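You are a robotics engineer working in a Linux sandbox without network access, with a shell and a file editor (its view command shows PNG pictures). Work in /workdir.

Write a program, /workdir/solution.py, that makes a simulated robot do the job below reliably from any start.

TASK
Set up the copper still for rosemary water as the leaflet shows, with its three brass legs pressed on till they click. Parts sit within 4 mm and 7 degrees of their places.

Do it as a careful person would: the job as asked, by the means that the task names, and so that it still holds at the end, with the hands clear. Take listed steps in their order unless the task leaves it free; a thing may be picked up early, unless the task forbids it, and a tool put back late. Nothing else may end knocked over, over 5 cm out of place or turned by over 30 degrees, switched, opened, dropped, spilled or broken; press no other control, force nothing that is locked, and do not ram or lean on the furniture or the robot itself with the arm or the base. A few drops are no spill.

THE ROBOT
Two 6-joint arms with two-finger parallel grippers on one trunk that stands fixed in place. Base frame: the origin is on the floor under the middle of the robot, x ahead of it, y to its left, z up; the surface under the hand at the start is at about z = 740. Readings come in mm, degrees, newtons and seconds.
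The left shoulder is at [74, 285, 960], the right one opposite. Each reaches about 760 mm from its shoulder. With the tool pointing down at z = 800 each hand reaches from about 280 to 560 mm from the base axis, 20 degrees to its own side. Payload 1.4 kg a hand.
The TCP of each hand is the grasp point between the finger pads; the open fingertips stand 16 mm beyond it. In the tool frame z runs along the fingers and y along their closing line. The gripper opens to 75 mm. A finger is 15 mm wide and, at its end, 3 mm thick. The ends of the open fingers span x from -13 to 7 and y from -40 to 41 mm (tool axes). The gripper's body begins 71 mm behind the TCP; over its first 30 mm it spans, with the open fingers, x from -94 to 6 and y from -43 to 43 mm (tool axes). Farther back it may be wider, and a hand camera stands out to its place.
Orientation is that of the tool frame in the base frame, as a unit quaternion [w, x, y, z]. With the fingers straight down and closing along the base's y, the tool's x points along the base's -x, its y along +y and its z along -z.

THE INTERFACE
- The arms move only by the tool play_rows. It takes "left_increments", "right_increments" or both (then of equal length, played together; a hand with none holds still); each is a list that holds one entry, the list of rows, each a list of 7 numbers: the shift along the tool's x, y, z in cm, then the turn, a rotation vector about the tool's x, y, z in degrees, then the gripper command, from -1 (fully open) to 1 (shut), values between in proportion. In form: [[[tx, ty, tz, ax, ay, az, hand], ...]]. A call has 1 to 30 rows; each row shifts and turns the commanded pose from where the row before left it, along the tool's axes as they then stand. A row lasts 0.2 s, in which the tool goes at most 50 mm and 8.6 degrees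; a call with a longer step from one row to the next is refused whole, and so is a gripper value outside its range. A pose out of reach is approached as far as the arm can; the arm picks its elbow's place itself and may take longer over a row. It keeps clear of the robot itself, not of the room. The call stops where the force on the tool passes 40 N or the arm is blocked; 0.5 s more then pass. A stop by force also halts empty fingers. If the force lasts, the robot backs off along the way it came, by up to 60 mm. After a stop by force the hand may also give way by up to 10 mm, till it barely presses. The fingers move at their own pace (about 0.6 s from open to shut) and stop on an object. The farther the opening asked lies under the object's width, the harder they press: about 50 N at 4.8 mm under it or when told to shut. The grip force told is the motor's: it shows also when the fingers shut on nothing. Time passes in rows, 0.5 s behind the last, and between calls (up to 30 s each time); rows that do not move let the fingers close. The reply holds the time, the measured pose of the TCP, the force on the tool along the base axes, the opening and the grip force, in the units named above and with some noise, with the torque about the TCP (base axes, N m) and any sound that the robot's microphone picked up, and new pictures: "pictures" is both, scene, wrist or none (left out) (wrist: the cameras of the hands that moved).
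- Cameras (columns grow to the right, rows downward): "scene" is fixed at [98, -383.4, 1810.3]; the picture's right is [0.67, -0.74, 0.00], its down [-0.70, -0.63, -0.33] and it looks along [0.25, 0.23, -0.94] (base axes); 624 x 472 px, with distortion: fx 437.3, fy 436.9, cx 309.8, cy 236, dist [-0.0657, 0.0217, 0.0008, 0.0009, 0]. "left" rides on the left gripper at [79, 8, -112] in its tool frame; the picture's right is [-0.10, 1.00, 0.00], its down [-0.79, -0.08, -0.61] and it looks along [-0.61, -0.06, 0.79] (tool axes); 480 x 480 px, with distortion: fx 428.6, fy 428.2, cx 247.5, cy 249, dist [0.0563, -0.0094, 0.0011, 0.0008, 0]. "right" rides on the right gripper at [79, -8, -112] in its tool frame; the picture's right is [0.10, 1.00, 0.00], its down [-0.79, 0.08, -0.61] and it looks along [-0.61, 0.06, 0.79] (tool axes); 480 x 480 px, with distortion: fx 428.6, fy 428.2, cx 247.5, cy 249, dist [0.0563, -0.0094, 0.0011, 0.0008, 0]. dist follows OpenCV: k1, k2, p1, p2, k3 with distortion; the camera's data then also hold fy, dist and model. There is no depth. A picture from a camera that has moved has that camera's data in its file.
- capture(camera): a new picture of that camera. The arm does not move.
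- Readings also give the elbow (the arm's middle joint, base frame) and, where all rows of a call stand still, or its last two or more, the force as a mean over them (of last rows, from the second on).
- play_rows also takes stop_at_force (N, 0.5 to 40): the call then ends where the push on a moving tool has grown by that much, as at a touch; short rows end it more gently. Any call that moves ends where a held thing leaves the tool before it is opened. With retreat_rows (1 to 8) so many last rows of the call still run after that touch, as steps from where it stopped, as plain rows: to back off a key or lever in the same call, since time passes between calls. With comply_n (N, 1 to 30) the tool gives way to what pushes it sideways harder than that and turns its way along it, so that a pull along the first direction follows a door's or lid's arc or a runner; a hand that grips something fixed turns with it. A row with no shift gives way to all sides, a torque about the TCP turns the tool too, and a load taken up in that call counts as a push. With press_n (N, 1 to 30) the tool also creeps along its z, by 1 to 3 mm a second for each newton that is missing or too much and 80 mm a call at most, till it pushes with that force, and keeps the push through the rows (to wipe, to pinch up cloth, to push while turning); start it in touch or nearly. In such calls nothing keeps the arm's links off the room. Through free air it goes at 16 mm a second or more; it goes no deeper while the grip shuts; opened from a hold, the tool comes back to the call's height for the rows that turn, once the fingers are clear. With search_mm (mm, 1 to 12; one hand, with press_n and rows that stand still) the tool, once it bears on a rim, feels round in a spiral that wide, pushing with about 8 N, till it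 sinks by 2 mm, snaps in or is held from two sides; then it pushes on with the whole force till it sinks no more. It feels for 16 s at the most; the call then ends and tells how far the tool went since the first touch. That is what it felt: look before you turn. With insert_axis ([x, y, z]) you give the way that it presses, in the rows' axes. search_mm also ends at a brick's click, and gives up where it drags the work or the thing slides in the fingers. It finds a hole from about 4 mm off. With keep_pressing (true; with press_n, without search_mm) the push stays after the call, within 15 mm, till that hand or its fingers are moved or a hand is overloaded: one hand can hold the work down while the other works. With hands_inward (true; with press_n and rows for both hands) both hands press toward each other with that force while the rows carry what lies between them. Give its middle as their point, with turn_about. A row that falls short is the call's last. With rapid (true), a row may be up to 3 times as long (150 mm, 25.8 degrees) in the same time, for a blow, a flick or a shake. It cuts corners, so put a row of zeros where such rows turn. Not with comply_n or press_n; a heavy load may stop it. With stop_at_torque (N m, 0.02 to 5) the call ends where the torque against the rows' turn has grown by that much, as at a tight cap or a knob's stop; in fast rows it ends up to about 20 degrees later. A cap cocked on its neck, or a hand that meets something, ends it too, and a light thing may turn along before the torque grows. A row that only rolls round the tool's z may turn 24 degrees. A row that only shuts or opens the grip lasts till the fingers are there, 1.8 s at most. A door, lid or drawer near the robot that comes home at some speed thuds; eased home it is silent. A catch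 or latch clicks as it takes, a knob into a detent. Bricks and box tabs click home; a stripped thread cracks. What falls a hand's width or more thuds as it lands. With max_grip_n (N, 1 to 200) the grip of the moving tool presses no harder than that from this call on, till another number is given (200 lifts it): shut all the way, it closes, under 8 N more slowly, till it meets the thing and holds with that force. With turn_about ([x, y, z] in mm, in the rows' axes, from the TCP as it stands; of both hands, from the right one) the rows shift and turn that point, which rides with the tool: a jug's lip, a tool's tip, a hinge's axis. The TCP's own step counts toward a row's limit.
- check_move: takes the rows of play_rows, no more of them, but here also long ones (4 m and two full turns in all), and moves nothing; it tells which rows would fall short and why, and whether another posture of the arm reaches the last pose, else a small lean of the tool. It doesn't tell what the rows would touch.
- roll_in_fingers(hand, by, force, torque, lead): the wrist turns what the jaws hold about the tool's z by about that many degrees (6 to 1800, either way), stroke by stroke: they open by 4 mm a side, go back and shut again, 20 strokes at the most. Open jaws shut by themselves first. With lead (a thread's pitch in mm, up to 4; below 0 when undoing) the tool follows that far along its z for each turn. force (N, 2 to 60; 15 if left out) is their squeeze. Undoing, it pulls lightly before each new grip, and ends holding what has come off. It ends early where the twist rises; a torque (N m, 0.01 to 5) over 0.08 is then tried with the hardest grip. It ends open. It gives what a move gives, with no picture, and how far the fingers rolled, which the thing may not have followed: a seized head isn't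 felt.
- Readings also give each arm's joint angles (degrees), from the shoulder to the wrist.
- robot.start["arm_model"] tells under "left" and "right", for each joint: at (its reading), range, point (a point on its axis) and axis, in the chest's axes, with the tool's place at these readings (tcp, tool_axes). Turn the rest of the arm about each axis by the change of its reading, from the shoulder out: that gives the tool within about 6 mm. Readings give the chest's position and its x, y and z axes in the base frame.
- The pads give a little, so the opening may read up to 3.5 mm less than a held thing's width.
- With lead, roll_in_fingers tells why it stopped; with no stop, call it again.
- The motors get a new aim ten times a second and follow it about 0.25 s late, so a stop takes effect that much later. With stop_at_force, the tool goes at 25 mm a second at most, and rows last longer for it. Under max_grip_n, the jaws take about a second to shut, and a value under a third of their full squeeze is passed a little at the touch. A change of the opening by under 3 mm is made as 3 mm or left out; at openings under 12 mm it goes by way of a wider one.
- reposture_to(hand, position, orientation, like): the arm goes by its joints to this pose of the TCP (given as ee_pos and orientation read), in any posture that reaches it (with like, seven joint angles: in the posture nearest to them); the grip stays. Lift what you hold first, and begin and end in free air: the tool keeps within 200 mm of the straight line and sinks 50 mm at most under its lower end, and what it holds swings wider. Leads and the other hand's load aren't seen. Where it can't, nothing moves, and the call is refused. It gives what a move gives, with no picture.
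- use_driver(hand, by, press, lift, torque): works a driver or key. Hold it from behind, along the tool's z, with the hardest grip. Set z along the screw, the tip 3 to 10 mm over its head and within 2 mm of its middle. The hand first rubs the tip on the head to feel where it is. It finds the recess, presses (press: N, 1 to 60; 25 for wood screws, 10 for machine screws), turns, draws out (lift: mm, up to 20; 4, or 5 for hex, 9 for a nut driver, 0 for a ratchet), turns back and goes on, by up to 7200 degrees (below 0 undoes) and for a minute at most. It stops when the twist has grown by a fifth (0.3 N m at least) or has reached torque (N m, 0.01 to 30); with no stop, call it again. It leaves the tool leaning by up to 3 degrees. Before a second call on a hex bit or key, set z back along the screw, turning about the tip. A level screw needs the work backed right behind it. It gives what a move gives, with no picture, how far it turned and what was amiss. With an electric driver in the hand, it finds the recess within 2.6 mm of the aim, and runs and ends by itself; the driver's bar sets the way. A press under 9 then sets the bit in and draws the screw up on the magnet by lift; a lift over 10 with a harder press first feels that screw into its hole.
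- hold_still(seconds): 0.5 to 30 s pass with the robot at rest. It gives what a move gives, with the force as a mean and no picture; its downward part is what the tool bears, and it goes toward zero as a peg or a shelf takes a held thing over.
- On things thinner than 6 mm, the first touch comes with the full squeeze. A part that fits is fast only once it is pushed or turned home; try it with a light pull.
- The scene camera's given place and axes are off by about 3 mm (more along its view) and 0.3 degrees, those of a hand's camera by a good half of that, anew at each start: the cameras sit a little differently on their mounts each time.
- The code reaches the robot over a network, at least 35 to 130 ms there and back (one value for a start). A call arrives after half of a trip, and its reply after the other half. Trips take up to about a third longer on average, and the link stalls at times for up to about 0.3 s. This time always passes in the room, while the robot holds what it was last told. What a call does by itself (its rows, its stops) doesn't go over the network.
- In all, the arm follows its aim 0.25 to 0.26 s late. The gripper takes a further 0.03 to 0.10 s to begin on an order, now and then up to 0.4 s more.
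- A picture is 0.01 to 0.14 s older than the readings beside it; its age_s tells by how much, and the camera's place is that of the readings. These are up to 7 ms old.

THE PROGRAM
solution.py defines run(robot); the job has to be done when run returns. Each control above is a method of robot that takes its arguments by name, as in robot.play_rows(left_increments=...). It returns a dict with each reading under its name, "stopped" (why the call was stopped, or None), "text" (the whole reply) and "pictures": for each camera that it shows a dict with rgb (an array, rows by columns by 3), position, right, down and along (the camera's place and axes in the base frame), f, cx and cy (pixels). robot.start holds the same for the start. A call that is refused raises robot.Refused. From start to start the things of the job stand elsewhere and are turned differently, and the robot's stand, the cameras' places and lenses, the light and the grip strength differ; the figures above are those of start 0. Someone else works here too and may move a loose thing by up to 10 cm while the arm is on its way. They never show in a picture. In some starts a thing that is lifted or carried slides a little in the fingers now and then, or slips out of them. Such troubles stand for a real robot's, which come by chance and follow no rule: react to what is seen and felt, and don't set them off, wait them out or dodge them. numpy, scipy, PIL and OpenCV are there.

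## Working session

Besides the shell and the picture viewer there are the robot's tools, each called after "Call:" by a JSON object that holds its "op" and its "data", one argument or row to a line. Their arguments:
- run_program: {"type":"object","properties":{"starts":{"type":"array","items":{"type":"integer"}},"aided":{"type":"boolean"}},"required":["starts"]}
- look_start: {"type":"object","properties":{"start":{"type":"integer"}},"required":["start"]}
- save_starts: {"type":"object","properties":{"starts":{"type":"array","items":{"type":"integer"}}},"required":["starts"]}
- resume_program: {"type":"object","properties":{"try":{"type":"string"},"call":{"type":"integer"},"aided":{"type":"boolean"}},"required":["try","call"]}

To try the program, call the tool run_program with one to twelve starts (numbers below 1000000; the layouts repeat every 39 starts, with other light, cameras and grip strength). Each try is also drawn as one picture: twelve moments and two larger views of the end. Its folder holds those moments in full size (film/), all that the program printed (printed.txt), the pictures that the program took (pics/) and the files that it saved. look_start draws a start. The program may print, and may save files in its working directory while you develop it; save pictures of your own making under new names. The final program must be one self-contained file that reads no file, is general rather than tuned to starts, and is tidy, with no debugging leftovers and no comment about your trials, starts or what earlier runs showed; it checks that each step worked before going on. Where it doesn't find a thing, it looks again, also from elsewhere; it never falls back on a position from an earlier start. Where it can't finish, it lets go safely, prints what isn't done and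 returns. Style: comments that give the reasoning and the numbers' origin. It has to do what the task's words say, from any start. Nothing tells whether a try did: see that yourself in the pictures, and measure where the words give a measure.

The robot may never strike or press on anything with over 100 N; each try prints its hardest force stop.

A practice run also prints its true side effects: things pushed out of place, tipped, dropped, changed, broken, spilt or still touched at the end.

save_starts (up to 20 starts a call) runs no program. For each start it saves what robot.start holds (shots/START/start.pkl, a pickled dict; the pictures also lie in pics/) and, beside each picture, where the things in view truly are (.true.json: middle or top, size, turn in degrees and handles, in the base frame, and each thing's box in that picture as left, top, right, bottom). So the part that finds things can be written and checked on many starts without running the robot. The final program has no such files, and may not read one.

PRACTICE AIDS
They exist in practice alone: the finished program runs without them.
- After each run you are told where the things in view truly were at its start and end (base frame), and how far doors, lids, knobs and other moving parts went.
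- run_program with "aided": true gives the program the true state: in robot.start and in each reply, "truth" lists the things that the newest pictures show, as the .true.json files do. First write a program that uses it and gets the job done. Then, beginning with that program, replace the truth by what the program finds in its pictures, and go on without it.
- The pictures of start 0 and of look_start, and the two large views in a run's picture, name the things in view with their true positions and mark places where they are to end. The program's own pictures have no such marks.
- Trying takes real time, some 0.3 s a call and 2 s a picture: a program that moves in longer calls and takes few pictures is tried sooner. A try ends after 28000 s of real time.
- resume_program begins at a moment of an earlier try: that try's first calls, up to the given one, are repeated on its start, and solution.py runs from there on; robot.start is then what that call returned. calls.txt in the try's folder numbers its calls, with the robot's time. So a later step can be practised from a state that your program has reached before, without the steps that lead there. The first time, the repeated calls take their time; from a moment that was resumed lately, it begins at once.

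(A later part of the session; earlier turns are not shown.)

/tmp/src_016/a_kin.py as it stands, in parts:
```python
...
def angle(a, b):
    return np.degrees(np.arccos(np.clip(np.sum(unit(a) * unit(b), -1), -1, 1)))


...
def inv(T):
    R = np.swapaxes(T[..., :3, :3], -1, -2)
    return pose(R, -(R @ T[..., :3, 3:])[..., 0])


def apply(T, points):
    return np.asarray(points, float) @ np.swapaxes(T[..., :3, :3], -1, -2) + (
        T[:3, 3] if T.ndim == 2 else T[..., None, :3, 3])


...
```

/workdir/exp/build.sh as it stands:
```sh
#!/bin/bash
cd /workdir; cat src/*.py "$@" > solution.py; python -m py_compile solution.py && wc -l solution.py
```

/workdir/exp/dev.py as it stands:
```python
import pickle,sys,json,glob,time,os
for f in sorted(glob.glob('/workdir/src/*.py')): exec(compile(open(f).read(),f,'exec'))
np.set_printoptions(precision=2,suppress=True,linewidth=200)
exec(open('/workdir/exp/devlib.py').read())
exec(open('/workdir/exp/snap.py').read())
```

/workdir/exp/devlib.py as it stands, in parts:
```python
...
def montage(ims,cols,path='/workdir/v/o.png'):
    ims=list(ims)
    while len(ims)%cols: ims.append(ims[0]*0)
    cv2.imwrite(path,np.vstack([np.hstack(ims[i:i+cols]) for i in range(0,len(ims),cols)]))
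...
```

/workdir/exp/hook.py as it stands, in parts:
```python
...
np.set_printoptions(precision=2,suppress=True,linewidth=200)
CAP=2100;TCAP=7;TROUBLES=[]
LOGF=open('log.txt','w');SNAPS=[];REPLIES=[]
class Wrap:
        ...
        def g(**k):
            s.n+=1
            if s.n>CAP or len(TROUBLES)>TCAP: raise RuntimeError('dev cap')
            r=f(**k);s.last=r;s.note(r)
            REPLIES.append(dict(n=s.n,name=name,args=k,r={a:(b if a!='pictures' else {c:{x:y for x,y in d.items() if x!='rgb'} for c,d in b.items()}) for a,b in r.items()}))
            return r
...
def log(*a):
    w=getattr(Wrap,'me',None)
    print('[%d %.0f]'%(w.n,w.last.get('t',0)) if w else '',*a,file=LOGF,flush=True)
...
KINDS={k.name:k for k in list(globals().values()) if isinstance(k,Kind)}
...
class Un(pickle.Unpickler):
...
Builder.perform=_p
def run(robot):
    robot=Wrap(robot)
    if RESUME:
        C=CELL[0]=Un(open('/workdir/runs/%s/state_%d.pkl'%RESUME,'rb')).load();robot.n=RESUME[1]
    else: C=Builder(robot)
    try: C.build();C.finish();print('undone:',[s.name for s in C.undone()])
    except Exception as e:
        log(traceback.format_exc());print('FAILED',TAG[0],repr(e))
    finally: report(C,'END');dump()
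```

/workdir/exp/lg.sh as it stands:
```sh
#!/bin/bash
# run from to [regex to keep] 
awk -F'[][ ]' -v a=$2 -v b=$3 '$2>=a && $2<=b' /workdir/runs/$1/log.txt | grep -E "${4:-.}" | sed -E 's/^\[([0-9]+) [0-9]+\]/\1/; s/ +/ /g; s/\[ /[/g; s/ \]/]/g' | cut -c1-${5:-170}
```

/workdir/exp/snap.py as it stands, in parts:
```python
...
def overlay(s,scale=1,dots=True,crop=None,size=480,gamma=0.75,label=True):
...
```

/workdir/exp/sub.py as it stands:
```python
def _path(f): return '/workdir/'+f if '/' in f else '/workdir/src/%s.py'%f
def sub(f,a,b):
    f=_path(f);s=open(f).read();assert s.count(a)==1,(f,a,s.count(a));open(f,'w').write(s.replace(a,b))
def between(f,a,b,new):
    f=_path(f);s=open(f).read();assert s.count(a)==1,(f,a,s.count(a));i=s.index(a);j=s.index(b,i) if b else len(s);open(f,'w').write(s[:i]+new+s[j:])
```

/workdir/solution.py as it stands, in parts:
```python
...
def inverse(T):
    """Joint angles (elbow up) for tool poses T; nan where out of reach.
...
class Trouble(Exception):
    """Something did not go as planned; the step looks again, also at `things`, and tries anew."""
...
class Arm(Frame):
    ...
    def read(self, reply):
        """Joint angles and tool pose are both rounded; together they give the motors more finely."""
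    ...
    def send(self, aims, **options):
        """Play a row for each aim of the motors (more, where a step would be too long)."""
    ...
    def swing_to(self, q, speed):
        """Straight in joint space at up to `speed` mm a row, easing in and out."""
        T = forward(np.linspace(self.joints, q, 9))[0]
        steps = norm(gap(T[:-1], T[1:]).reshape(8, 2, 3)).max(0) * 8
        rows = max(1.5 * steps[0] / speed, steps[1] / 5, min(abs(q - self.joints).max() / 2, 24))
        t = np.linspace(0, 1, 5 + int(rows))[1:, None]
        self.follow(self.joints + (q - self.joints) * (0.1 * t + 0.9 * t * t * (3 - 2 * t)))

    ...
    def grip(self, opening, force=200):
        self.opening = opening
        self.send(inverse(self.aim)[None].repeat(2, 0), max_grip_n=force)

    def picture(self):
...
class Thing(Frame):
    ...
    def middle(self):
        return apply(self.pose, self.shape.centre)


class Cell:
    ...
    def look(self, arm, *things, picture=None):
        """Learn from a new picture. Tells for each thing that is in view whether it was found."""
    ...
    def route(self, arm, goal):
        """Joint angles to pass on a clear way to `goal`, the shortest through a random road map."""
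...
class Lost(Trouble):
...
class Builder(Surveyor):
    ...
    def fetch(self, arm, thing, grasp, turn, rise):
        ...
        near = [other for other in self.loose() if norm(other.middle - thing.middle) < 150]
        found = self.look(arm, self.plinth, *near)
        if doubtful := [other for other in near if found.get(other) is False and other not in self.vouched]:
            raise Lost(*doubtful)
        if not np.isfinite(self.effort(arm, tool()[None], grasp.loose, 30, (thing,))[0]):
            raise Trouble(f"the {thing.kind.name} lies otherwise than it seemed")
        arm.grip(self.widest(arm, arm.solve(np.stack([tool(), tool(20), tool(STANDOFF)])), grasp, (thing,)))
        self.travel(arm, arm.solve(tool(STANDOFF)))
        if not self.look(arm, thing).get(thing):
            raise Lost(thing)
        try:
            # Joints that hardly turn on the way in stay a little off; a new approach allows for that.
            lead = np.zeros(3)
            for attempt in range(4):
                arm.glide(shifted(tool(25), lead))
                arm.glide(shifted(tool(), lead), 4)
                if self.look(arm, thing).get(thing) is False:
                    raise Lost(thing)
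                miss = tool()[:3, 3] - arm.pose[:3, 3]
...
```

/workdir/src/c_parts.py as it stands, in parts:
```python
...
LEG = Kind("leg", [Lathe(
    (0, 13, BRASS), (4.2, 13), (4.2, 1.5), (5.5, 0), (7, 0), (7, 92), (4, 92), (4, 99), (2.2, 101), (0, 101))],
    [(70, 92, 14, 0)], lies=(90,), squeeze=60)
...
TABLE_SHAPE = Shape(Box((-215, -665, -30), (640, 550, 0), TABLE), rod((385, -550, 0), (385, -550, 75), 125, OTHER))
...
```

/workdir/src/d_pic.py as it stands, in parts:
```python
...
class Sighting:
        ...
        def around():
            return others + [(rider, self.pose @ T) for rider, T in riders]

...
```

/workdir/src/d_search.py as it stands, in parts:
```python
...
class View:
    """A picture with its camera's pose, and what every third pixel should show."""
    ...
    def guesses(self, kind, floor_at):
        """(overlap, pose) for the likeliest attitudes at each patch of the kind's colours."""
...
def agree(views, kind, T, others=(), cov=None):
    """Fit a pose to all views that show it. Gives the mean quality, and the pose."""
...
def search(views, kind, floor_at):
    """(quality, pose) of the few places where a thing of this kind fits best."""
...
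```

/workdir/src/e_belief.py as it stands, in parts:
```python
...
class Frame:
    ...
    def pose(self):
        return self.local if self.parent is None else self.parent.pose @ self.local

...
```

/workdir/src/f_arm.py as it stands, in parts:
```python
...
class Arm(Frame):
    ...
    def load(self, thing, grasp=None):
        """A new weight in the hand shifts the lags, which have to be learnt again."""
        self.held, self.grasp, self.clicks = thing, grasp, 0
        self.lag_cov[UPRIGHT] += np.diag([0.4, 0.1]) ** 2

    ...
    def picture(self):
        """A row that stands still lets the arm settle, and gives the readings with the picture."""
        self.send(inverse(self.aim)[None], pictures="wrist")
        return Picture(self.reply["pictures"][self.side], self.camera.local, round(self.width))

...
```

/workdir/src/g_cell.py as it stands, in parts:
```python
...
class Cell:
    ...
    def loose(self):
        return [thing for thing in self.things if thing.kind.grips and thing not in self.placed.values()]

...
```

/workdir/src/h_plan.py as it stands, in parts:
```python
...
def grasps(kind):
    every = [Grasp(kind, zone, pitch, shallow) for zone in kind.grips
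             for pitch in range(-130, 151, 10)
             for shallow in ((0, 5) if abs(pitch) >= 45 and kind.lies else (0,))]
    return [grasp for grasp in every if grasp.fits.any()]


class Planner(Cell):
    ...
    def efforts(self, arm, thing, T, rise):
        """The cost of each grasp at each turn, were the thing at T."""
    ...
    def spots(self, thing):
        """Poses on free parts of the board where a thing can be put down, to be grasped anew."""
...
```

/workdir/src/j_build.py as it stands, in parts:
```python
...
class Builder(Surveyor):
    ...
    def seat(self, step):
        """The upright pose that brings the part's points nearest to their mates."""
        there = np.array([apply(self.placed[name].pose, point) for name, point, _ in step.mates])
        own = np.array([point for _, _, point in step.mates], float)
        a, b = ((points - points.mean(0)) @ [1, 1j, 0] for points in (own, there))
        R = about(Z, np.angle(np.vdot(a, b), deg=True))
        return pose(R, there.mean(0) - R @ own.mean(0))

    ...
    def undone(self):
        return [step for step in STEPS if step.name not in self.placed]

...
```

```bash
cd /workdir; python - <<'E'
exec(open('/workdir/exp/sub.py').read())
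sub('f_arm','''        self.opening = opening
        self.send(inverse(self.aim)[None].repeat(2, 0), max_grip_n=force)
''','''        """A stop halts the fingers, so they are told again; the width that is read shows how it went."""
        self.opening = opening
        for _ in range(2):
            with contextlib.suppress(Trouble):
                return self.send(inverse(self.aim)[None].repeat(2, 0), max_grip_n=force)
''')
sub('j_build','''        if not self.look(arm, thing).get(thing):
            raise Lost(thing)
        try:''','''        if not self.look(arm, thing).get(thing, found.get(thing)):      # the platform may hide it from here
            raise Lost(thing)
        try:''')
s=open('/workdir/exp/hook.py').read()
s=s.replace("def run(robot):","""DROPS=[]
_travel=Cell.travel
def _t(self,arm,goal):
    if arm.held and arm.held.kind.name in DROPS:
        DROPS.remove(arm.held.kind.name);q=self.route(arm,goal)[0]
        arm.swing_to(arm.joints+(q-arm.joints)*RNG[0].uniform(0.2,0.7),32)
        log('INJECT',arm.held.kind.name,arm.held.middle);print('drop',arm.held.kind.name,arm.held.middle.round())
        arm.grip(min(75,arm.width+12));arm.send(inverse(arm.aim)[None].repeat(3,0));arm.grip(0,20)
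        raise Trouble('injected')
    return _travel(self,arm,goal)
Cell.travel=_t;RNG=[None];INJECT=3
def run(robot):
    RNG[0]=np.random.default_rng(int(np.asarray(robot.start['pictures']['scene']['rgb'],np.int64).sum()))
    DROPS.extend(RNG[0].permutation(['leg','leg','seal','seal','pipe','pipe','drip cone','herb basket','thermometer','coil','cooler','cradle','boiler','dome','bottle'])[:INJECT])""")
s=s.replace("CAP=2100;TCAP=7","CAP=2300;TCAP=12")
open('/workdir/exp/hook.py','w').write(s)
E
exp/build.sh exp/hook.py; tail -12 solution.py
```

```text
2229 solution.py
Cell.travel=_t;RNG=[None];INJECT=3
def run(robot):
    RNG[0]=np.random.default_rng(int(np.asarray(robot.start['pictures']['scene']['rgb'],np.int64).sum()))
    DROPS.extend(RNG[0].permutation(['leg','leg','seal','seal','pipe','pipe','drip cone','herb basket','thermometer','coil','cooler','cradle','boiler','dome','bottle'])[:INJECT])
    robot=Wrap(robot)
    if RESUME:
        C=CELL[0]=Un(open('/workdir/runs/%s/state_%d.pkl'%RESUME,'rb')).load();robot.n=RESUME[1]
    else: C=Builder(robot)
    try: C.build();C.finish();print('undone:',[s.name for s in C.undone()])
    except Exception as e:
        log(traceback.format_exc());print('FAILED',TAG[0],repr(e))
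    finally: report(C,'END');dump()
```

Call:
{"op": "run_program", "data": {
  "starts": [80,82,86,89,91,94],
  "aided": true
}}

```text
start 80: the program ran to its end; ended at 3780 s after 1549 calls; force stops 0; side effects: none; picture: runs/027_start80/film.png
truly, at the start (base frame, mm): still plinth middle [393.0, -90.0, 764.0], turned -90.0 degrees; copper boiler middle [469.0, 126.0, 783.0], turned -69.0 degrees; red seal middle [338.0, 135.0, 753.0], turned -90.0 degrees; copper column middle [334.0, 337.0, 771.0], turned 8.0 degrees; herb basket middle [236.0, 164.0, 780.0], turned -100.0 degrees; red seal middle [345.0, 254.0, 753.0], turned -42.0 degrees; copper dome middle [437.0, 327.0, 775.0], turned 106.0 degrees; blue bottle middle [215.0, -226.0, 775.0], turned -114.0 degrees; drip cone middle [435.0, -435.0, 764.0], turned -119.0 degrees; cooler cradle middle [450.0, -322.0, 756.0], turned -90.0 degrees; copper cooler middle [349.0, -523.0, 770.0], turned 148.0 degrees; copper coil middle [281.0, -383.0, 795.0], turned 90.0 degrees; arched pipe middle [253.0, -90.0, 785.0], turned -90.0 degrees; dial thermometer middle [491.0, -483.0, 763.0], turned 31.0 degrees; brass leg middle [333.0, -280.0, 798.0], turned -90.0 degrees; brass leg middle [333.0, -326.0, 798.0], turned -90.0 degrees
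truly, at the end (base frame, mm): still plinth middle [393.0, -90.0, 764.0], turned -90.0 degrees; copper boiler middle [393.0, -22.0, 803.0], turned -91.0 degrees; red seal middle [393.0, -22.0, 835.0], turned -98.0 degrees; copper column middle [334.0, 337.0, 771.0], turned 8.0 degrees; herb basket middle [236.0, 164.0, 780.0], turned -100.0 degrees; red seal middle [345.0, 254.0, 753.0], turned -42.0 degrees; copper dome middle [437.0, 327.0, 775.0], turned 106.0 degrees; blue bottle middle [392.0, -156.0, 795.0], turned -83.0 degrees; drip cone middle [449.0, -324.0, 763.0], turned -54.0 degrees; cooler cradle middle [450.0, -322.0, 756.0], turned -90.0 degrees; copper cooler middle [349.0, -523.0, 770.0], turned 148.0 degrees; copper coil middle [281.0, -383.0, 795.0], turned 90.0 degrees; arched pipe middle [253.0, -90.0, 785.0], turned -90.0 degrees; dial thermometer middle [491.0, -483.0, 763.0], turned 31.0 degrees; brass leg middle [333.0, -280.0, 798.0], turned -90.0 degrees; still kit board middle [358.0, -90.0, 754.0], turned -90.0 degrees
drop drip cone [ 441. -343.  853.]
[366] drip cone injected
[1078] drip cone the drip cone was missing
[1428] drip cone the drip cone was missing
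[1546] drip cone the drip cone was missing
[1546] drip cone no hand can bring the drip cone to its place
[1546] drip cone no hand can bring the drip cone to its place
[1546] drip cone no hand can bring the drip cone to its place
[1546] drip cone no hand can bring the drip cone to its place
undone: ['drip cone', 'column', 'herb basket', 'upper seal', 'dome', 'leg 1', 'leg 2', 'leg 3', 'cradle', 'cooler', 'coil', 'pipe', 'thermometer']

start 82: the program ran to its end; ended at 2815 s after 1504 calls; force stops 0; side effects: none; picture: runs/027_start82/film.png
truly, at the start (base frame, mm): still plinth middle [393.0, 10.0, 764.0], turned -90.0 degrees; copper boiler middle [453.0, 232.0, 783.0], turned -90.0 degrees; red seal middle [354.0, 263.0, 753.0], turned -154.0 degrees; copper column middle [435.0, 335.0, 779.0], turned -173.0 degrees; herb basket middle [246.0, 242.0, 780.0], turned -90.0 degrees; red seal middle [229.0, 416.0, 752.0], turned 2.0 degrees; copper dome middle [379.0, 442.0, 771.0], turned 69.0 degrees; blue bottle middle [274.0, -190.0, 775.0], turned 151.0 degrees; drip cone middle [360.0, -407.0, 756.0], turned -45.0 degrees; cooler cradle middle [484.0, -212.0, 756.0], turned 179.0 degrees; copper cooler middle [491.0, -404.0, 776.0], turned 2.0 degrees; arched pipe middle [253.0, 10.0, 785.0], turned -90.0 degrees; brass leg middle [333.0, -180.0, 798.0], turned -90.0 degrees; brass leg middle [333.0, -226.0, 798.0], turned -90.0 degrees; brass leg middle [333.0, -272.0, 798.0], turned -90.0 degrees; still kit board middle [358.0, 10.0, 754.0], turned -90.0 degrees
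truly, at the end (base frame, mm): still plinth middle [393.0, 10.0, 764.0], turned -90.0 degrees; copper boiler middle [392.0, 79.0, 803.0], turned -110.0 degrees; red seal middle [392.0, 78.0, 835.0], turned 162.0 degrees; copper column middle [392.0, 79.0, 860.0], turned 159.0 degrees; red seal middle [392.0, 78.0, 888.0], turned -17.0 degrees; copper dome middle [392.0, 78.0, 913.0], turned 22.0 degrees; blue bottle middle [393.0, -56.0, 795.0], turned 179.0 degrees; drip cone middle [392.0, -57.0, 827.0], turned 3.0 degrees; cooler cradle middle [387.0, -52.0, 869.0], turned 150.0 degrees; copper cooler middle [393.0, -55.0, 895.0], turned 49.0 degrees; copper coil middle [392.0, -55.0, 898.0], turned 172.0 degrees; arched pipe middle [392.0, 12.0, 967.0], turned -90.0 degrees; dial thermometer middle [392.0, 12.0, 1002.0], turned -123.0 degrees; brass leg middle [433.0, -33.0, 819.0], turned -78.0 degrees; brass leg middle [353.0, -33.0, 819.0], turned -42.0 degrees
drop seal [376. 210. 819.]
[371] lower seal injected
[559] lower seal the lower seal does not go in
drop cradle [ 487. -177.  856.]
[1145] cradle injected
[1263] coil the coil lies otherwise than it seemed
[1286] coil the coil cannot be seated as it is held
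[1292] coil the coil lies otherwise than it seemed
drop thermometer [ 497. -203.  917.]
[1421] thermometer injected
undone: []

start 86: the program ran to its end; ended at 2608 s after 1323 calls; force stops 0; side effects: none; picture: runs/027_start86/film.png
truly, at the start (base frame, mm): still plinth middle [493.0, -40.0, 764.0], turned -90.0 degrees; copper boiler middle [566.0, 167.0, 783.0], turned 165.0 degrees; red seal middle [438.0, 185.0, 753.0], turned -90.0 degrees; copper column middle [569.0, 382.0, 775.0], turned 161.0 degrees; herb basket middle [346.0, 192.0, 780.0], turned -90.0 degrees; red seal middle [335.0, 354.0, 753.0], turned -132.0 degrees; copper dome middle [477.0, 345.0, 779.0], turned 173.0 degrees; blue bottle middle [327.0, -235.0, 775.0], turned 159.0 degrees; drip cone middle [409.0, -449.0, 756.0], turned 177.0 degrees; cooler cradle middle [503.0, -240.0, 756.0], turned -4.0 degrees; copper cooler middle [583.0, -410.0, 778.0], turned 104.0 degrees; copper coil middle [476.0, -445.0, 787.0], turned -55.0 degrees; arched pipe middle [353.0, -40.0, 785.0], turned -90.0 degrees; dial thermometer middle [520.0, -323.0, 763.0], turned 106.0 degrees; brass leg middle [433.0, -230.0, 798.0], turned -90.0 degrees; brass leg middle [433.0, -276.0, 798.0], turned -90.0 degrees
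truly, at the end (base frame, mm): still plinth middle [493.0, -40.0, 764.0], turned -90.0 degrees; copper boiler middle [494.0, 28.0, 803.0], turned 144.0 degrees; red seal middle [494.0, 26.0, 888.0], turned -103.0 degrees; copper column middle [494.0, 27.0, 860.0], turned 113.0 degrees; red seal middle [494.0, 28.0, 835.0], turned -162.0 degrees; copper dome middle [494.0, 26.0, 913.0], turned 139.0 degrees; blue bottle middle [494.0, -105.0, 795.0], turned 167.0 degrees; drip cone middle [493.0, -105.0, 827.0], turned -136.0 degrees; cooler cradle middle [500.0, -103.0, 869.0], turned 30.0 degrees; copper cooler middle [494.0, -107.0, 895.0], turned 150.0 degrees; copper coil middle [494.0, -108.0, 898.0], turned -101.0 degrees; arched pipe middle [494.0, -40.0, 967.0], turned -91.0 degrees; dial thermometer middle [565.0, -312.0, 763.0], turned 60.0 degrees; brass leg middle [453.0, -83.0, 819.0], turned -56.0 degrees; brass leg middle [533.0, -83.0, 819.0], turned -66.0 degrees
drop bottle [ 349. -212.  860.]
[254] bottle injected
drop seal [490. 193. 846.]
[348] lower seal injected
drop coil [ 547. -324.  898.]
[950] coil injected
[1206] thermometer the fingers shut to 0 mm on the thermometer
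[1222] thermometer the fingers shut to 0 mm on the thermometer
[1238] thermometer the fingers shut to 0 mm on the thermometer
[1254] thermometer the fingers shut to 0 mm on the thermometer
[1270] thermometer the fingers shut to 0 mm on the thermometer
[1286] thermometer the fingers shut to 0 mm on the thermometer
[1305] thermometer the fingers shut to 0 mm on the thermometer
[1321] thermometer the fingers shut to 0 mm on the thermometer
undone: ['thermometer']

start 89: the program ran to its end; ended at 165 s after 58 calls; force stops 0; side effects: none; picture: runs/027_start89/film.png
truly, at the start (base frame, mm): still plinth middle [393.0, 10.0, 764.0], turned -90.0 degrees; copper boiler middle [476.0, 219.0, 783.0], turned -5.0 degrees; red seal middle [335.0, 271.0, 753.0], turned 109.0 degrees; copper column middle [513.0, 334.0, 779.0], turned 17.0 degrees; herb basket middle [255.0, 258.0, 780.0], turned 75.0 degrees; red seal middle [316.0, 394.0, 753.0], turned 141.0 degrees; copper dome middle [479.0, 440.0, 771.0], turned 119.0 degrees; blue bottle middle [213.0, -200.0, 775.0], turned -162.0 degrees; drip cone middle [208.0, -263.0, 764.0], turned -61.0 degrees; cooler cradle middle [442.0, -243.0, 756.0], turned -179.0 degrees; copper cooler middle [407.0, -370.0, 778.0], turned 140.0 degrees; copper coil middle [225.0, -402.0, 787.0], turned 99.0 degrees; arched pipe middle [253.0, 10.0, 785.0], turned -90.0 degrees; brass leg middle [333.0, -180.0, 798.0], turned -90.0 degrees; brass leg middle [333.0, -226.0, 798.0], turned -90.0 degrees; brass leg middle [333.0, -272.0, 798.0], turned -90.0 degrees
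truly, at the end (base frame, mm): still plinth middle [393.0, 10.0, 764.0], turned -90.0 degrees; copper boiler middle [476.0, 219.0, 783.0], turned -5.0 degrees; red seal middle [335.0, 271.0, 753.0], turned 109.0 degrees; copper column middle [513.0, 334.0, 779.0], turned 17.0 degrees; herb basket middle [255.0, 258.0, 780.0], turned 75.0 degrees; red seal middle [316.0, 394.0, 753.0], turned 141.0 degrees; copper dome middle [479.0, 440.0, 771.0], turned 119.0 degrees; blue bottle middle [213.0, -200.0, 775.0], turned -162.0 degrees; drip cone middle [208.0, -263.0, 764.0], turned -61.0 degrees; cooler cradle middle [442.0, -243.0, 756.0], turned -179.0 degrees; arched pipe middle [253.0, 10.0, 785.0], turned -90.0 degrees; brass leg middle [333.0, -180.0, 798.0], turned -90.0 degrees; brass leg middle [333.0, -226.0, 798.0], turned -90.0 degrees; brass leg middle [333.0, -272.0, 798.0], turned -90.0 degrees; still kit board middle [358.0, 10.0, 754.0], turned -90.0 degrees; still leaflet middle [697.0, 11.0, 873.0], turned -76.0 degrees
FAILED survey Trouble('the plinth is not to be seen')

start 91: the program ran to its end; ended at 1702 s after 851 calls; force stops 0; side effects: none; picture: runs/027_start91/film.png
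truly, at the start (base frame, mm): still plinth middle [493.0, -40.0, 764.0], turned -90.0 degrees; copper boiler middle [553.0, 182.0, 783.0], turned -90.0 degrees; red seal middle [438.0, 185.0, 753.0], turned -90.0 degrees; copper column middle [617.0, 341.0, 779.0], turned -50.0 degrees; herb basket middle [369.0, 202.0, 780.0], turned -118.0 degrees; red seal middle [409.0, 298.0, 753.0], turned 73.0 degrees; copper dome middle [419.0, 394.0, 771.0], turned 160.0 degrees; blue bottle middle [305.0, 29.0, 775.0], turned -74.0 degrees; drip cone middle [405.0, -385.0, 764.0], turned -1.0 degrees; cooler cradle middle [531.0, -252.0, 756.0], turned -107.0 degrees; copper cooler middle [498.0, -473.0, 770.0], turned 1.0 degrees; copper coil middle [394.0, -452.0, 787.0], turned -161.0 degrees; arched pipe middle [353.0, -40.0, 785.0], turned -90.0 degrees; dial thermometer middle [501.0, -348.0, 763.0], turned 132.0 degrees; brass leg middle [433.0, -230.0, 798.0], turned -90.0 degrees; brass leg middle [433.0, -276.0, 798.0], turned -90.0 degrees
truly, at the end (base frame, mm): still plinth middle [493.0, -40.0, 764.0], turned -90.0 degrees; copper boiler middle [493.0, 27.0, 803.0], turned -110.0 degrees; red seal middle [493.0, 27.0, 835.0], turned -107.0 degrees; copper column middle [493.0, 27.0, 860.0], turned -80.0 degrees; red seal middle [493.0, 27.0, 888.0], turned 42.0 degrees; copper dome middle [493.0, 26.0, 913.0], turned 117.0 degrees; blue bottle middle [494.0, -106.0, 795.0], turned -101.0 degrees; drip cone middle [494.0, -106.0, 827.0], turned 28.0 degrees; cooler cradle middle [531.0, -252.0, 756.0], turned -107.0 degrees; copper cooler middle [498.0, -473.0, 770.0], turned 1.0 degrees; copper coil middle [394.0, -452.0, 787.0], turned -161.0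 degrees; arched pipe middle [353.0, -40.0, 785.0], turned -90.0 degrees; dial thermometer middle [491.0, -372.0, 763.0], turned -171.0 degrees; brass leg middle [533.0, -83.0, 819.0], turned -75.0 degrees; brass leg middle [503.0, -298.0, 755.0], turned 61.0 degrees; brass leg middle [493.0, -152.0, 819.0], turned -76.0 degrees
drop boiler [544. 165. 814.]
[203] boiler injected
drop drip cone [ 431. -373.  842.]
[392] drip cone injected
drop leg [ 439. -279.  894.]
[700] leg 1 injected
[847] leg 2 no hand can bring the leg 3 to its place
[847] leg 2 no hand can bring the leg 3 to its place
[847] leg 2 no hand can bring the leg 3 to its place
[847] leg 2 no hand can bring the leg 3 to its place
[847] leg 2 no hand can bring the leg 3 to its place
[847] leg 2 no hand can bring the leg 3 to its place
[847] leg 2 no hand can bring the leg 3 to its place
[847] leg 2 no hand can bring the leg 3 to its place
undone: ['leg 3', 'cradle', 'cooler', 'coil', 'pipe', 'thermometer']

start 94: the program ran to its end; ended at 2515 s after 1266 calls; force stops 0; side effects: none; picture: runs/027_start94/film.png
truly, at the start (base frame, mm): still plinth middle [496.0, -88.0, 764.0], turned -90.0 degrees; copper boiler middle [556.0, 134.0, 783.0], turned -90.0 degrees; red seal middle [441.0, 169.0, 753.0], turned -118.0 degrees; copper column middle [555.0, 292.0, 779.0], turned 52.0 degrees; herb basket middle [349.0, 144.0, 780.0], turned -90.0 degrees; red seal middle [455.0, 334.0, 750.0], turned 73.0 degrees; copper dome middle [306.0, 240.0, 779.0], turned 77.0 degrees; blue bottle middle [302.0, -155.0, 775.0], turned -21.0 degrees; drip cone middle [308.0, -475.0, 764.0], turned 117.0 degrees; cooler cradle middle [545.0, -354.0, 756.0], turned -93.0 degrees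; copper cooler middle [608.0, -465.0, 778.0], turned 174.0 degrees; copper coil middle [328.0, -364.0, 795.0], turned -36.0 degrees; arched pipe middle [356.0, -88.0, 785.0], turned -90.0 degrees; dial thermometer middle [414.0, -416.0, 763.0], turned 109.0 degrees; brass leg middle [437.0, -278.0, 798.0], turned -90.0 degrees; brass leg middle [437.0, -324.0, 798.0], turned -90.0 degrees
truly, at the end (base frame, mm): still plinth middle [497.0, -88.0, 764.0], turned -90.0 degrees; copper boiler middle [497.0, -21.0, 803.0], turned -109.0 degrees; red seal middle [498.0, -21.0, 888.0], turned -140.0 degrees; copper column middle [497.0, -20.0, 860.0], turned 26.0 degrees; red seal middle [497.0, -21.0, 835.0], turned 33.0 degrees; copper dome middle [498.0, -20.0, 913.0], turned 48.0 degrees; drip cone middle [497.0, -154.0, 827.0], turned 161.0 degrees; cooler cradle middle [496.0, -161.0, 869.0], turned -90.0 degrees; copper cooler middle [496.0, -152.0, 895.0], turned -157.0 degrees; copper coil middle [497.0, -152.0, 898.0], turned -12.0 degrees; arched pipe middle [497.0, -86.0, 967.0], turned -91.0 degrees; dial thermometer middle [494.0, -326.0, 763.0], turned -147.0 degrees; brass leg middle [536.0, -131.0, 819.0], turned -75.0 degrees; brass leg middle [497.0, -200.0, 819.0], turned -68.0 degrees; brass leg middle [457.0, -131.0, 819.0], turned -46.0 degrees
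drop boiler [548. 139. 817.]
[200] boiler injected
drop herb basket [416.  94. 878.]
[458] herb basket injected
drop cooler [ 603. -422.  841.]
[871] cooler injected
[1104] thermometer the thermometer is not where it was
[1159] thermometer the fingers shut to 0 mm on the thermometer
[1175] thermometer the fingers shut to 0 mm on the thermometer
[1194] thermometer the fingers shut to 0 mm on the thermometer
[1213] thermometer the fingers shut to 7 mm on the thermometer
[1229] thermometer the fingers shut to 0 mm on the thermometer
[1248] thermometer the fingers shut to 0 mm on the thermometer
[1264] thermometer the fingers shut to 0 mm on the thermometer
undone: ['thermometer']
```

```bash
cd /workdir; grep -v "^ \|^Trace" runs/027_start89/log.txt | cut -c1-110 | awk '{k=$1; if($7>m[k]){m[k]=$7; l[k]=$0}} END{for(k in l) print l[k]}' | sort -t[ -k2 -n | head -14; python - <<'E'
exec(open('/workdir/exp/dev.py').read())
L=load('027_start89');S=L['snaps']
for s in S: s['sights']=sorted(s['sights'],key=lambda g:-g['q'])[:1]
montage([overlay(s,size=260) for s in S[:10]],5)
E
```

```text
<run_path>.Trouble: the plinth is not to be seen
[7 15]   see l plinth q 0.59 e 0.68 n 415 chi 7 [-10.6 -24.1  -6.6   3.6   1.8   6.2]
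[12 31]   see r plinth q 0.80 e 0.82 n 437 chi 3 [30.3 16.8 -7.  -1.7 -1.2 -5.8]
[17 46]   see l plinth q 0.75 e 0.80 n 444 chi 2 [-3.3 11.2 -4.9 -2.6  3.  -0.9]
[23 65]   see r plinth q 0.68 e 0.73 n 476 chi 5 [38.5  0.2 -2.4 -2.2 -0.  -5.7]
[35 98]   see r plinth q 0.73 e 0.77 n 318 chi 19 [ 10.   22.2 -13.1  -1.7  -3.9  17.2]
[48 135]   see r plinth q 0.53 e 0.57 n 147 chi 16 [-31.8 -12.3  -8.8  -2.2   5.7  20.3]
[53 149]   see l plinth q 0.76 e 0.80 n 486 chi 4 [-30.    4.7  -6.4  -3.1   1.2   6.9]
[58 165] Traceback (most recent call last):
```

View /workdir/v/o.png

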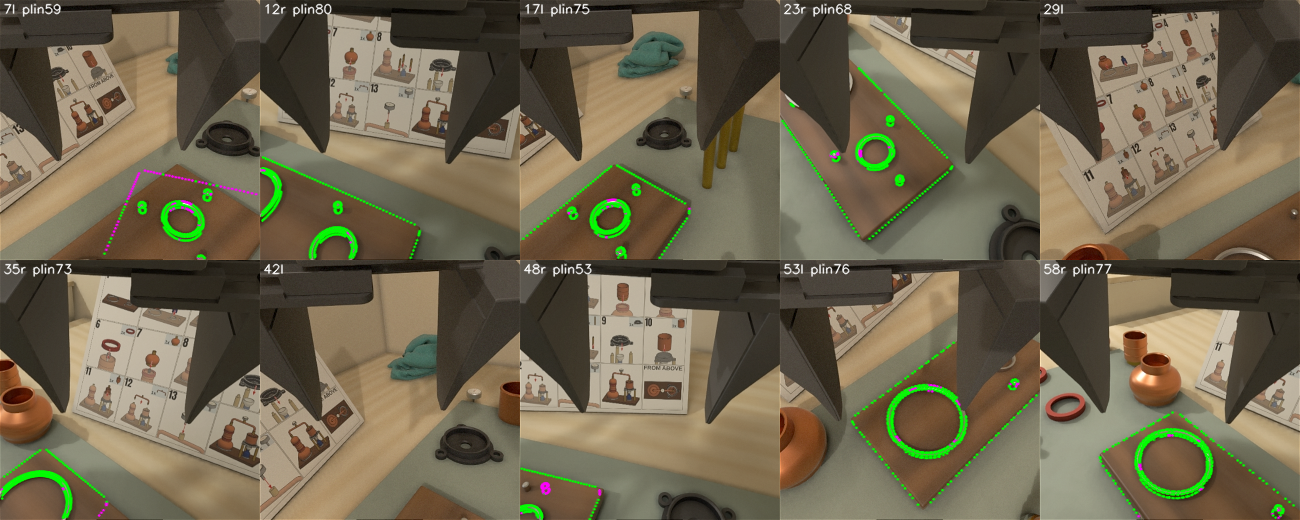

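```bash
cd /workdir; exp/lg.sh 027_start86 1185 1225 'TROU|plan|reach|see . ther' 110; exp/lg.sh 027_start94 1095 1162 'TROU|plan|reach|see . ther' 110 | head -24; python - <<'E'
exec(open('/workdir/exp/dev.py').read())
ims=[]
for run,a,b in(('027_start86',1185,1206),('027_start94',1140,1160)):
    L=load(run);S=[s for s in L['snaps'] if a<=s['n']<=b and any(g['name'].startswith('ther') for g in s['sights'])][-3:]
    for s in S: ims.append(overlay(s,crop=around(s,'thermometer',2),size=260))
    for s in S[-1:]: ims.append(overlay(s,dots=False,crop=around(s,'thermometer',2),size=260))
    print([(t['centre'],t.get('tilt')) for t in L['truth'] if 'thermo' in t['name']],[(T[:3,3].round(),T[:3,2]) for k,T in S[-1]['things'] if k=='thermometer'])
    last=None
    for x in L['replies']:
        for t in x['r'].get('truth') or []:
            if 'thermo' in t['name'] and (t['centre'],t.get('tilt'))!=last: last=(t['centre'],t.get('tilt'));print('  ',x['n'],last)
montage(ims,4)
E
```

```text
1190 see r thermometer q 0.12 e 0.20 n 138 chi 4 [-2.2 0.5 -1.8 2.9 -1.5 -0.]
1190 see r thermometer q 0.62 e 0.64 n 125 chi 9 [-10.6 -0.8 -9.7 0.5 0.8 -0.]
1194 see r thermometer q 0.20 e 0.23 n 142 chi 2 [-0.3 0.3 -1.1 0.3 0.5 0.]
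1194 see r thermometer q 0.58 e 0.60 n 136 chi 2 [0.4 -1. -5.3 -0.1 0.7 -0.]
1197 see r thermometer q 0.26 e 0.29 n 144 chi 0 [-0.2 -0.3 0.2 -0.1 0.1 -0.]
1197 see r thermometer q 0.56 e 0.58 n 141 chi 2 [4.5 0.3 -4.1 0.1 -0.2 0.]
1197 reach [4.84 1.47 -5.19]
1200 see r thermometer q 0.58 e 0.61 n 141 chi 1 [0.3 0. -0.5 -0.1 0.1 0.]
1200 reach [-1.51 1.15 1.63]
1203 see r thermometer q 0.58 e 0.59 n 138 chi 1 [0.1 0.3 -0.3 -0. 0.1 0.]
1203 reach [-2.25 -0.6 1.1]
1206 TROUBLE the fingers shut to 0 mm on the thermometer
1206 plan thermometer 5.93 right 40 30 0 False [449.39 -304.96 748.41]
1209 see r thermometer q 0.27 e 0.38 n 121 chi 0 [-0.1 -0. -0. -0. 0. -0.]
1209 see r thermometer q 0.62 e 0.64 n 124 chi 5 [7.5 -0. 7.2 -0.1 -1.3 0.]
1213 see r thermometer q 0.26 e 0.28 n 138 chi 3 [1. 0.3 -1.6 0. 0.1 0.]
1213 see r thermometer q 0.59 e 0.60 n 136 chi 1 [1.1 -0.9 -3.6 0.2 0.6 -0.]
1216 see r thermometer q 0.31 e 0.33 n 144 chi 4 [1.9 -0.5 -0.2 -0.1 -0.1 -0.]
1216 see r thermometer q 0.60 e 0.61 n 138 chi 1 [2. -0.3 -3.3 -0.2 1. -0.]
1216 reach [1.42 -0.08 -4.58]
1219 see r thermometer q 0.57 e 0.60 n 142 chi 1 [0.1 0.2 -0.3 0. 0.1 0.]
1219 reach [-1.91 0.32 1.01]
1222 TROUBLE the fingers shut to 0 mm on the thermometer
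1222 plan thermometer 6.93 right 40 30 0 False [460.48 -305.93 748.56]
1225 see r thermometer q 0.20 e 0.29 n 121 chi 0 [0.2 0.1 0.1 -0. -0.1 0.]
1225 see r thermometer q 0.62 e 0.64 n 120 chi 5 [7.7 0.8 7.1 -0.1 -1.2 0.]
1100 see r thermometer q 0.65 e 0.75 n 135 chi 1 [0.5 0.1 0.3 -0.1 -0.1 0.]
1104 see r thermometer q 0.07 e 0.13 n 146 chi 1 [0.3 0.1 0.3 -0.1 0. 0.]
1104 see r thermometer q 0.16 e 0.28 n 156 chi 7 [0.8 -12.9 2.8 0.1 -3.7 -0.]
1104 TROUBLE the thermometer is not where it was
1107 see r thermometer q 0.03 e 0.07 n 137 chi 0 [0.1 -0.1 0.1 -0. 0. -0.]
1107 see r thermometer q 0.13 e 0.26 n 139 chi 5 [4.8 -3.5 6.6 5.9 -4.2 -0.]
1110 see r thermometer q 0.08 e 0.15 n 140 chi 1 [-0.4 -0.2 0.2 0. 0. -0.]
1110 see r thermometer q 0.20 e 0.31 n 127 chi 10 [5.6 10.9 -2.4 19.3 -0.6 0.]
1113 see r thermometer q 0.01 e 0.03 n 133 chi 0 [-0.1 -0. 0. -0. 0. -0.]
1113 see r thermometer q 0.07 e 0.13 n 138 chi 13 [2.5 -12. 10.3 2.5 -3.8 -0.]
1139 plan thermometer 5.84 right 40 30 0 False [409.53 -338.72 771.27]
1142 see r thermometer q 0.13 e 0.22 n 138 chi 7 [-3. 1.6 -2.6 0.6 -2.6 -0.]
1142 see r thermometer q 0.65 e 0.67 n 126 chi 11 [-10.7 1.3 -11.1 0.7 -0. -0.]
1147 see r thermometer q 0.30 e 0.34 n 139 chi 11 [2.7 -0.4 -4. -0.3 -0.2 -0.]
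1147 see r thermometer q 0.61 e 0.63 n 136 chi 3 [4.3 -0.1 -6.8 -0.1 -1. 0.]
1150 see r thermometer q 0.32 e 0.35 n 141 chi 11 [3.7 0.1 -2.9 -0.2 -0. 0.]
1150 see r thermometer q 0.60 e 0.64 n 135 chi 2 [4.4 -1.2 -5.5 0. -0.4 -0.]
1150 reach [6.39 -1.1 -5.11]
1153 see r thermometer q 0.57 e 0.61 n 135 chi 3 [0. 0.5 -0.6 -0. 0.3 0.]
1153 reach [-2.94 0.58 1.98]
1156 see r thermometer q 0.55 e 0.59 n 135 chi 0 [-0.1 0.1 -0.1 0. 0.1 0.]
1156 reach [-2.02 0.32 1.37]
1159 TROUBLE the fingers shut to 0 mm on the thermometer
1159 plan thermometer 7.04 right 40 30 0 False [407.37 -338.64 747.75]
[([565.0, -312.0, 763.0], 180)] [(array([ 449., -305.,  733.]), array([-0.,  0.,  1.]))]
   1 ([520.0, -323.0, 763.0], 0)
   948 ([465.0, -309.0, 763.0], 180)
   1204 ([476.0, -311.0, 763.0], 180)
   1220 ([489.0, -310.0, 763.0], 180)
   1236 ([502.0, -310.0, 763.0], 180)
   1252 ([513.0, -311.0, 763.0], 180)
   1268 ([524.0, -313.0, 763.0], 180)
   1284 ([545.0, -313.0, 763.0], 180)
   1303 ([555.0, -312.0, 763.0], 180)
   1319 ([565.0, -312.0, 763.0], 180)
[([494.0, -326.0, 763.0], 180)] [(array([ 407., -339.,  733.]), array([0., 0., 1.]))]
   1 ([414.0, -416.0, 763.0], 0)
   1102 ([420.0, -338.0, 763.0], 180)
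   1157 ([431.0, -342.0, 763.0], 180)
   1173 ([443.0, -343.0, 763.0], 180)
   1192 ([453.0, -335.0, 763.0], 180)
   1211 ([463.0, -324.0, 763.0], 180)
   1227 ([473.0, -326.0, 763.0], 180)
   1246 ([483.0, -326.0, 763.0], 180)
   1262 ([494.0, -326.0, 763.0], 180)
```

View /workdir/v/o.png

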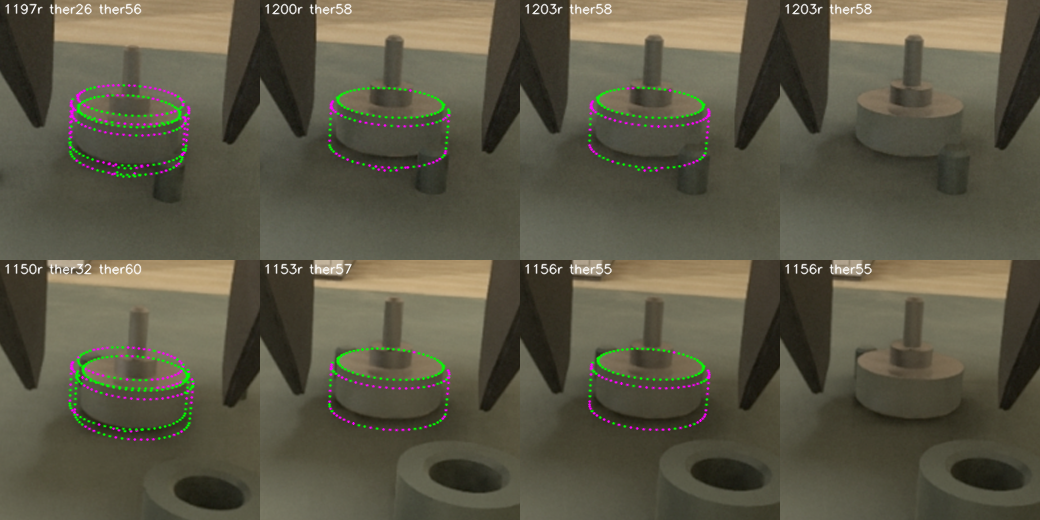

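```bash
cd /workdir; cat > exp/srch.py <<'E'
exec(open('/workdir/exp/dev.py').read())
"srch.py RUN FROM TO kind [n]: search in the pictures of these calls, among the things known at the last of them"
L=load(sys.argv[1]);K=KINDS[sys.argv[4]]
S=[s for s in L['snaps'] if int(sys.argv[2])<=s['n']<=int(sys.argv[3])]
known=S[-1]['things']
sc=[(KINDS[k].shape,T) for k,T in known if k!=K.name or k in('leg','seal')]+[(TABLE_SHAPE,T) for k,T in known if k=='board']
def floor_at(p):
    for k,top in(('plinth',768),('board',748)):
        if np.all(abs(apply(inv(dict(known)[k]),p)[:2])<KINDS[k].shape.high[:2]): return top
    return 740
V=[View(picture(s),s['cam'],sc) for s in S]
G=sorted(((g,s['n'],v,T) for s,v in zip(S,V) for g,T in v.guesses(K,floor_at)),key=lambda a:-a[0])
print(len(V),len(G),[s['n'] for s in S])
for g,n,v,T in G[:int(sys.argv[5]) if len(sys.argv)>5 else 12]:
    q,U=agree([v],K,T);print(n,'%.2f'%g,apply(T,K.shape.centre).round(),'%.0f'%angle(T[:3,2],Z),'-> %.2f'%q,apply(U,K.shape.centre).round(),'%.0f'%angle(U[:3,2],Z))
print([(round(float(q),2),apply(T,K.shape.centre).round().tolist(),round(angle(T[:3,2],Z))) for q,T in search(V,K,floor_at)])
E
python exp/srch.py 027_start94 1114 1139 thermometer 24
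```

```text
8 49 [1118, 1121, 1124, 1127, 1130, 1133, 1136, 1139]
1133 0.77 [ 425. -337.  761.] 40 -> 0.63 [ 422. -337.  764.] 33
1121 0.76 [ 425. -336.  761.] 40 -> 0.62 [ 423. -337.  766.] 36
1133 0.75 [ 423. -341.  761.] 40 -> 0.63 [ 422. -339.  764.] 32
1121 0.75 [ 417. -342.  763.] 0 -> 0.65 [ 415. -342.  768.] 2
1133 0.75 [ 416. -334.  763.] 0 -> 0.64 [ 414. -333.  768.] 1
1133 0.75 [ 425. -335.  761.] 40 -> 0.63 [ 424. -337.  761.] 30
1118 0.75 [ 424. -338.  761.] 40 -> 0.64 [ 422. -338.  765.] 35
1121 0.73 [ 426. -341.  761.] 40 -> 0.57 [ 425. -339.  762.] 33
1130 0.73 [ 422. -337.  761.] 40 -> 0.52 [ 424. -338.  761.] 50
1121 0.72 [ 424. -334.  761.] 40 -> 0.61 [ 423. -337.  765.] 35
1130 0.72 [ 422. -335.  761.] 40 -> 0.49 [ 423. -336.  762.] 46
1118 0.72 [ 424. -336.  761.] 40 -> 0.63 [ 422. -338.  764.] 34
1118 0.72 [ 413. -341.  763.] 0 -> 0.64 [ 412. -341.  768.] 2
1130 0.70 [ 422. -340.  761.] 40 -> 0.48 [ 423. -339.  761.] 42
1118 0.70 [ 422. -344.  761.] 40 -> 0.61 [ 420. -342.  760.] 18
1139 0.69 [ 424. -336.  761.] 40 -> 0.43 [ 423. -337.  762.] 40
1139 0.68 [ 426. -336.  761.] 40 -> 0.39 [ 426. -336.  761.] 41
1130 0.67 [ 412. -338.  763.] 0 -> 0.65 [ 410. -337.  764.] 2
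1139 0.65 [ 424. -325.  763.] 0 -> 0.63 [ 424. -323.  764.] 2
1139 0.64 [ 428. -336.  761.] 40 -> 0.39 [ 427. -336.  760.] 40
1127 0.54 [ 702. -201.  753.] 40 -> 0.24 [ 703. -202.  754.] 40
1127 0.53 [ 705. -205.  753.] 40 -> 0.26 [ 706. -207.  753.] 39
1127 0.52 [ 705. -208.  753.] 40 -> 0.25 [ 706. -208.  754.] 41
1121 0.44 [ 706. -226.  753.] 40 -> 0.28 [ 706. -226.  754.] 44
[(0.56, [410.0, -339.0, 769.0], 0), (0.48, [421.0, -336.0, 766.0], 35), (0.46, [421.0, -340.0, 764.0], 26), (0.27, [423.0, -322.0, 764.0], 2), (0.39, [420.0, -342.0, 756.0], 33)]
```

```bash
cd /workdir; ls runs/027_start91/state* | tail -2; cat > exp/st.py <<'E'
import pickle,sys,json,glob,time,os
def state(run,n):
    global C
    class R: Refused=Exception
    Wrap.me=R();Wrap.me.n=n;Wrap.me.last={}
    C=CELL[0]=Un(open('/workdir/runs/%s/state_%d.pkl'%(run,n),'rb')).load();return C
for f in sorted(glob.glob('/workdir/src/*.py')): exec(compile(open(f).read(),f,'exec'))
exec(open('/workdir/exp/hook.py').read().replace("open('log.txt','w')","open('/dev/null','w')"))
E
python - <<'E'
exec(open('/workdir/exp/st.py').read())
C=state('027_start91',847);step=C.undone()[0];leg=[t for t in C.loose() if t.kind is LEG][0]
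print(step.name,leg.pose.round(2),C.seat(step)[:3,3])
G=grasps(LEG)
for name,T,r in(('start',leg.pose,30),('seat',C.seat(step),step.rise)):
    for a in C.arms:
        c=C.efforts(a,leg,T,r).min(1);print(name,a.side,[(g.pitch,round(float(x),1)) for g,x in zip(G,c) if np.isfinite(x)])
sp=list(C.spots(leg));print(len(sp),[p[:3,3].round() for p in sp[::9]])
for T in sp[:9:4]:
    for a in C.arms:
        c=C.efforts(a,leg,T,30).min(1);print('spot',T[:3,2].round(1),a.side,[(g.pitch,round(float(x),1)) for g,x in zip(G,c) if np.isfinite(x)])
print([(g.pitch,g.tools[0][:3,3].round(1).tolist()) for g in G if g.pitch>40])
E
```

```text
runs/027_start91/state_789.pkl
runs/027_start91/state_847.pkl
leg 3 [[   0.49   -0.01    0.87  457.25]
 [   0.87   -0.02   -0.49 -272.62]
 [   0.02    1.      0.    754.05]
 [   0.      0.      0.      1.  ]] [451.79 -82.08 767.34]
start left []
start right []
seat left [(30, 0.8), (40, 0.9), (50, 1.0), (50, 1.5), (60, 1.1), (60, 1.6), (70, 1.8), (70, 2.2), (80, 2.8), (80, 2.8)]
seat right [(-50, 3.4), (-50, 3.9), (-40, 2.7), (-30, 2.4), (-20, 2.1), (-10, 1.9), (0, 1.4), (10, 0.7), (20, 0.7), (30, 0.8), (40, 0.9), (50, 1.0), (50, 1.5), (60, 1.1), (60, 1.6), (70, 1.4), (70, 1.9), (80, 2.9), (80, 3.4)]
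54 [array([337., 142., 748.]), array([338., 262., 748.]), array([438., 201., 748.]), array([439., 321., 748.]), array([538., 261., 748.]), array([ 335., -198.,  748.])]
spot [0. 0. 1.] left [(-80, 6.1), (-80, 6.5), (-70, 4.3), (-70, 4.9), (-60, 3.5), (-60, 3.9), (-50, 3.0), (-50, 3.5), (-40, 2.5), (-30, 2.2), (-20, 1.8), (-10, 1.5), (0, 0.8), (10, 0.7), (20, 0.7), (30, 0.8), (40, 0.9), (50, 1.6), (50, 2.1), (60, 2.5), (60, 3.0), (70, 3.0), (70, 3.6)]
spot [0. 0. 1.] right [(-40, 2.9), (-30, 2.6), (-20, 2.7), (-10, 3.3), (20, 0.7), (30, 0.8), (40, 0.9), (50, 1.0), (50, 1.5), (60, 1.1), (60, 1.6), (70, 1.2), (70, 1.7), (80, 3.3), (80, 3.9)]
spot [0.7 0.7 0. ] left [(-130, 3.9), (-120, 3.8), (-110, 4.3), (50, 3.7), (60, 2.9), (70, 3.0), (80, 3.1), (90, 3.3)]
spot [0.7 0.7 0. ] right []
spot [-0.7 -0.7  0. ] left [(-130, 3.5), (-120, 3.5), (-110, 4.1), (50, 3.5), (60, 3.2), (70, 3.3), (80, 3.4), (90, 3.6)]
spot [-0.7 -0.7  0. ] right []
[(50, [-5.4, 0.0, 84.2]), (50, [-10.4, 0.0, 84.2]), (60, [-5.4, 0.0, 82.7]), (60, [-10.4, 0.0, 82.7]), (70, [-5.3, 0.0, 80.8]), (70, [-10.3, 0.0, 80.8]), (80, [-4.9, 0.0, 78.5]), (80, [-9.9, 0.0, 78.5]), (90, [-4.0, 0.0, 76.0]), (90, [-9.0, 0.0, 76.0]), (100, [-3.4, 0.0, 76.8]), (100, [-8.4, 0.0, 76.8]), (110, [-2.5, 0.0, 77.3]), (110, [-7.5, 0.0, 77.3]), (120, [-1.4, 0.0, 77.7]), (120, [-6.4, 0.0, 77.7]), (130, [0.2, 0.0, 77.8]), (130, [-4.8, 0.0, 77.8]), (140, [1.7, 0.0, 77.7]), (140, [-3.3, 0.0, 77.7]), (150, [2.8, 0.0, 77.3]), (150, [-2.2, 0.0, 77.3])]
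```

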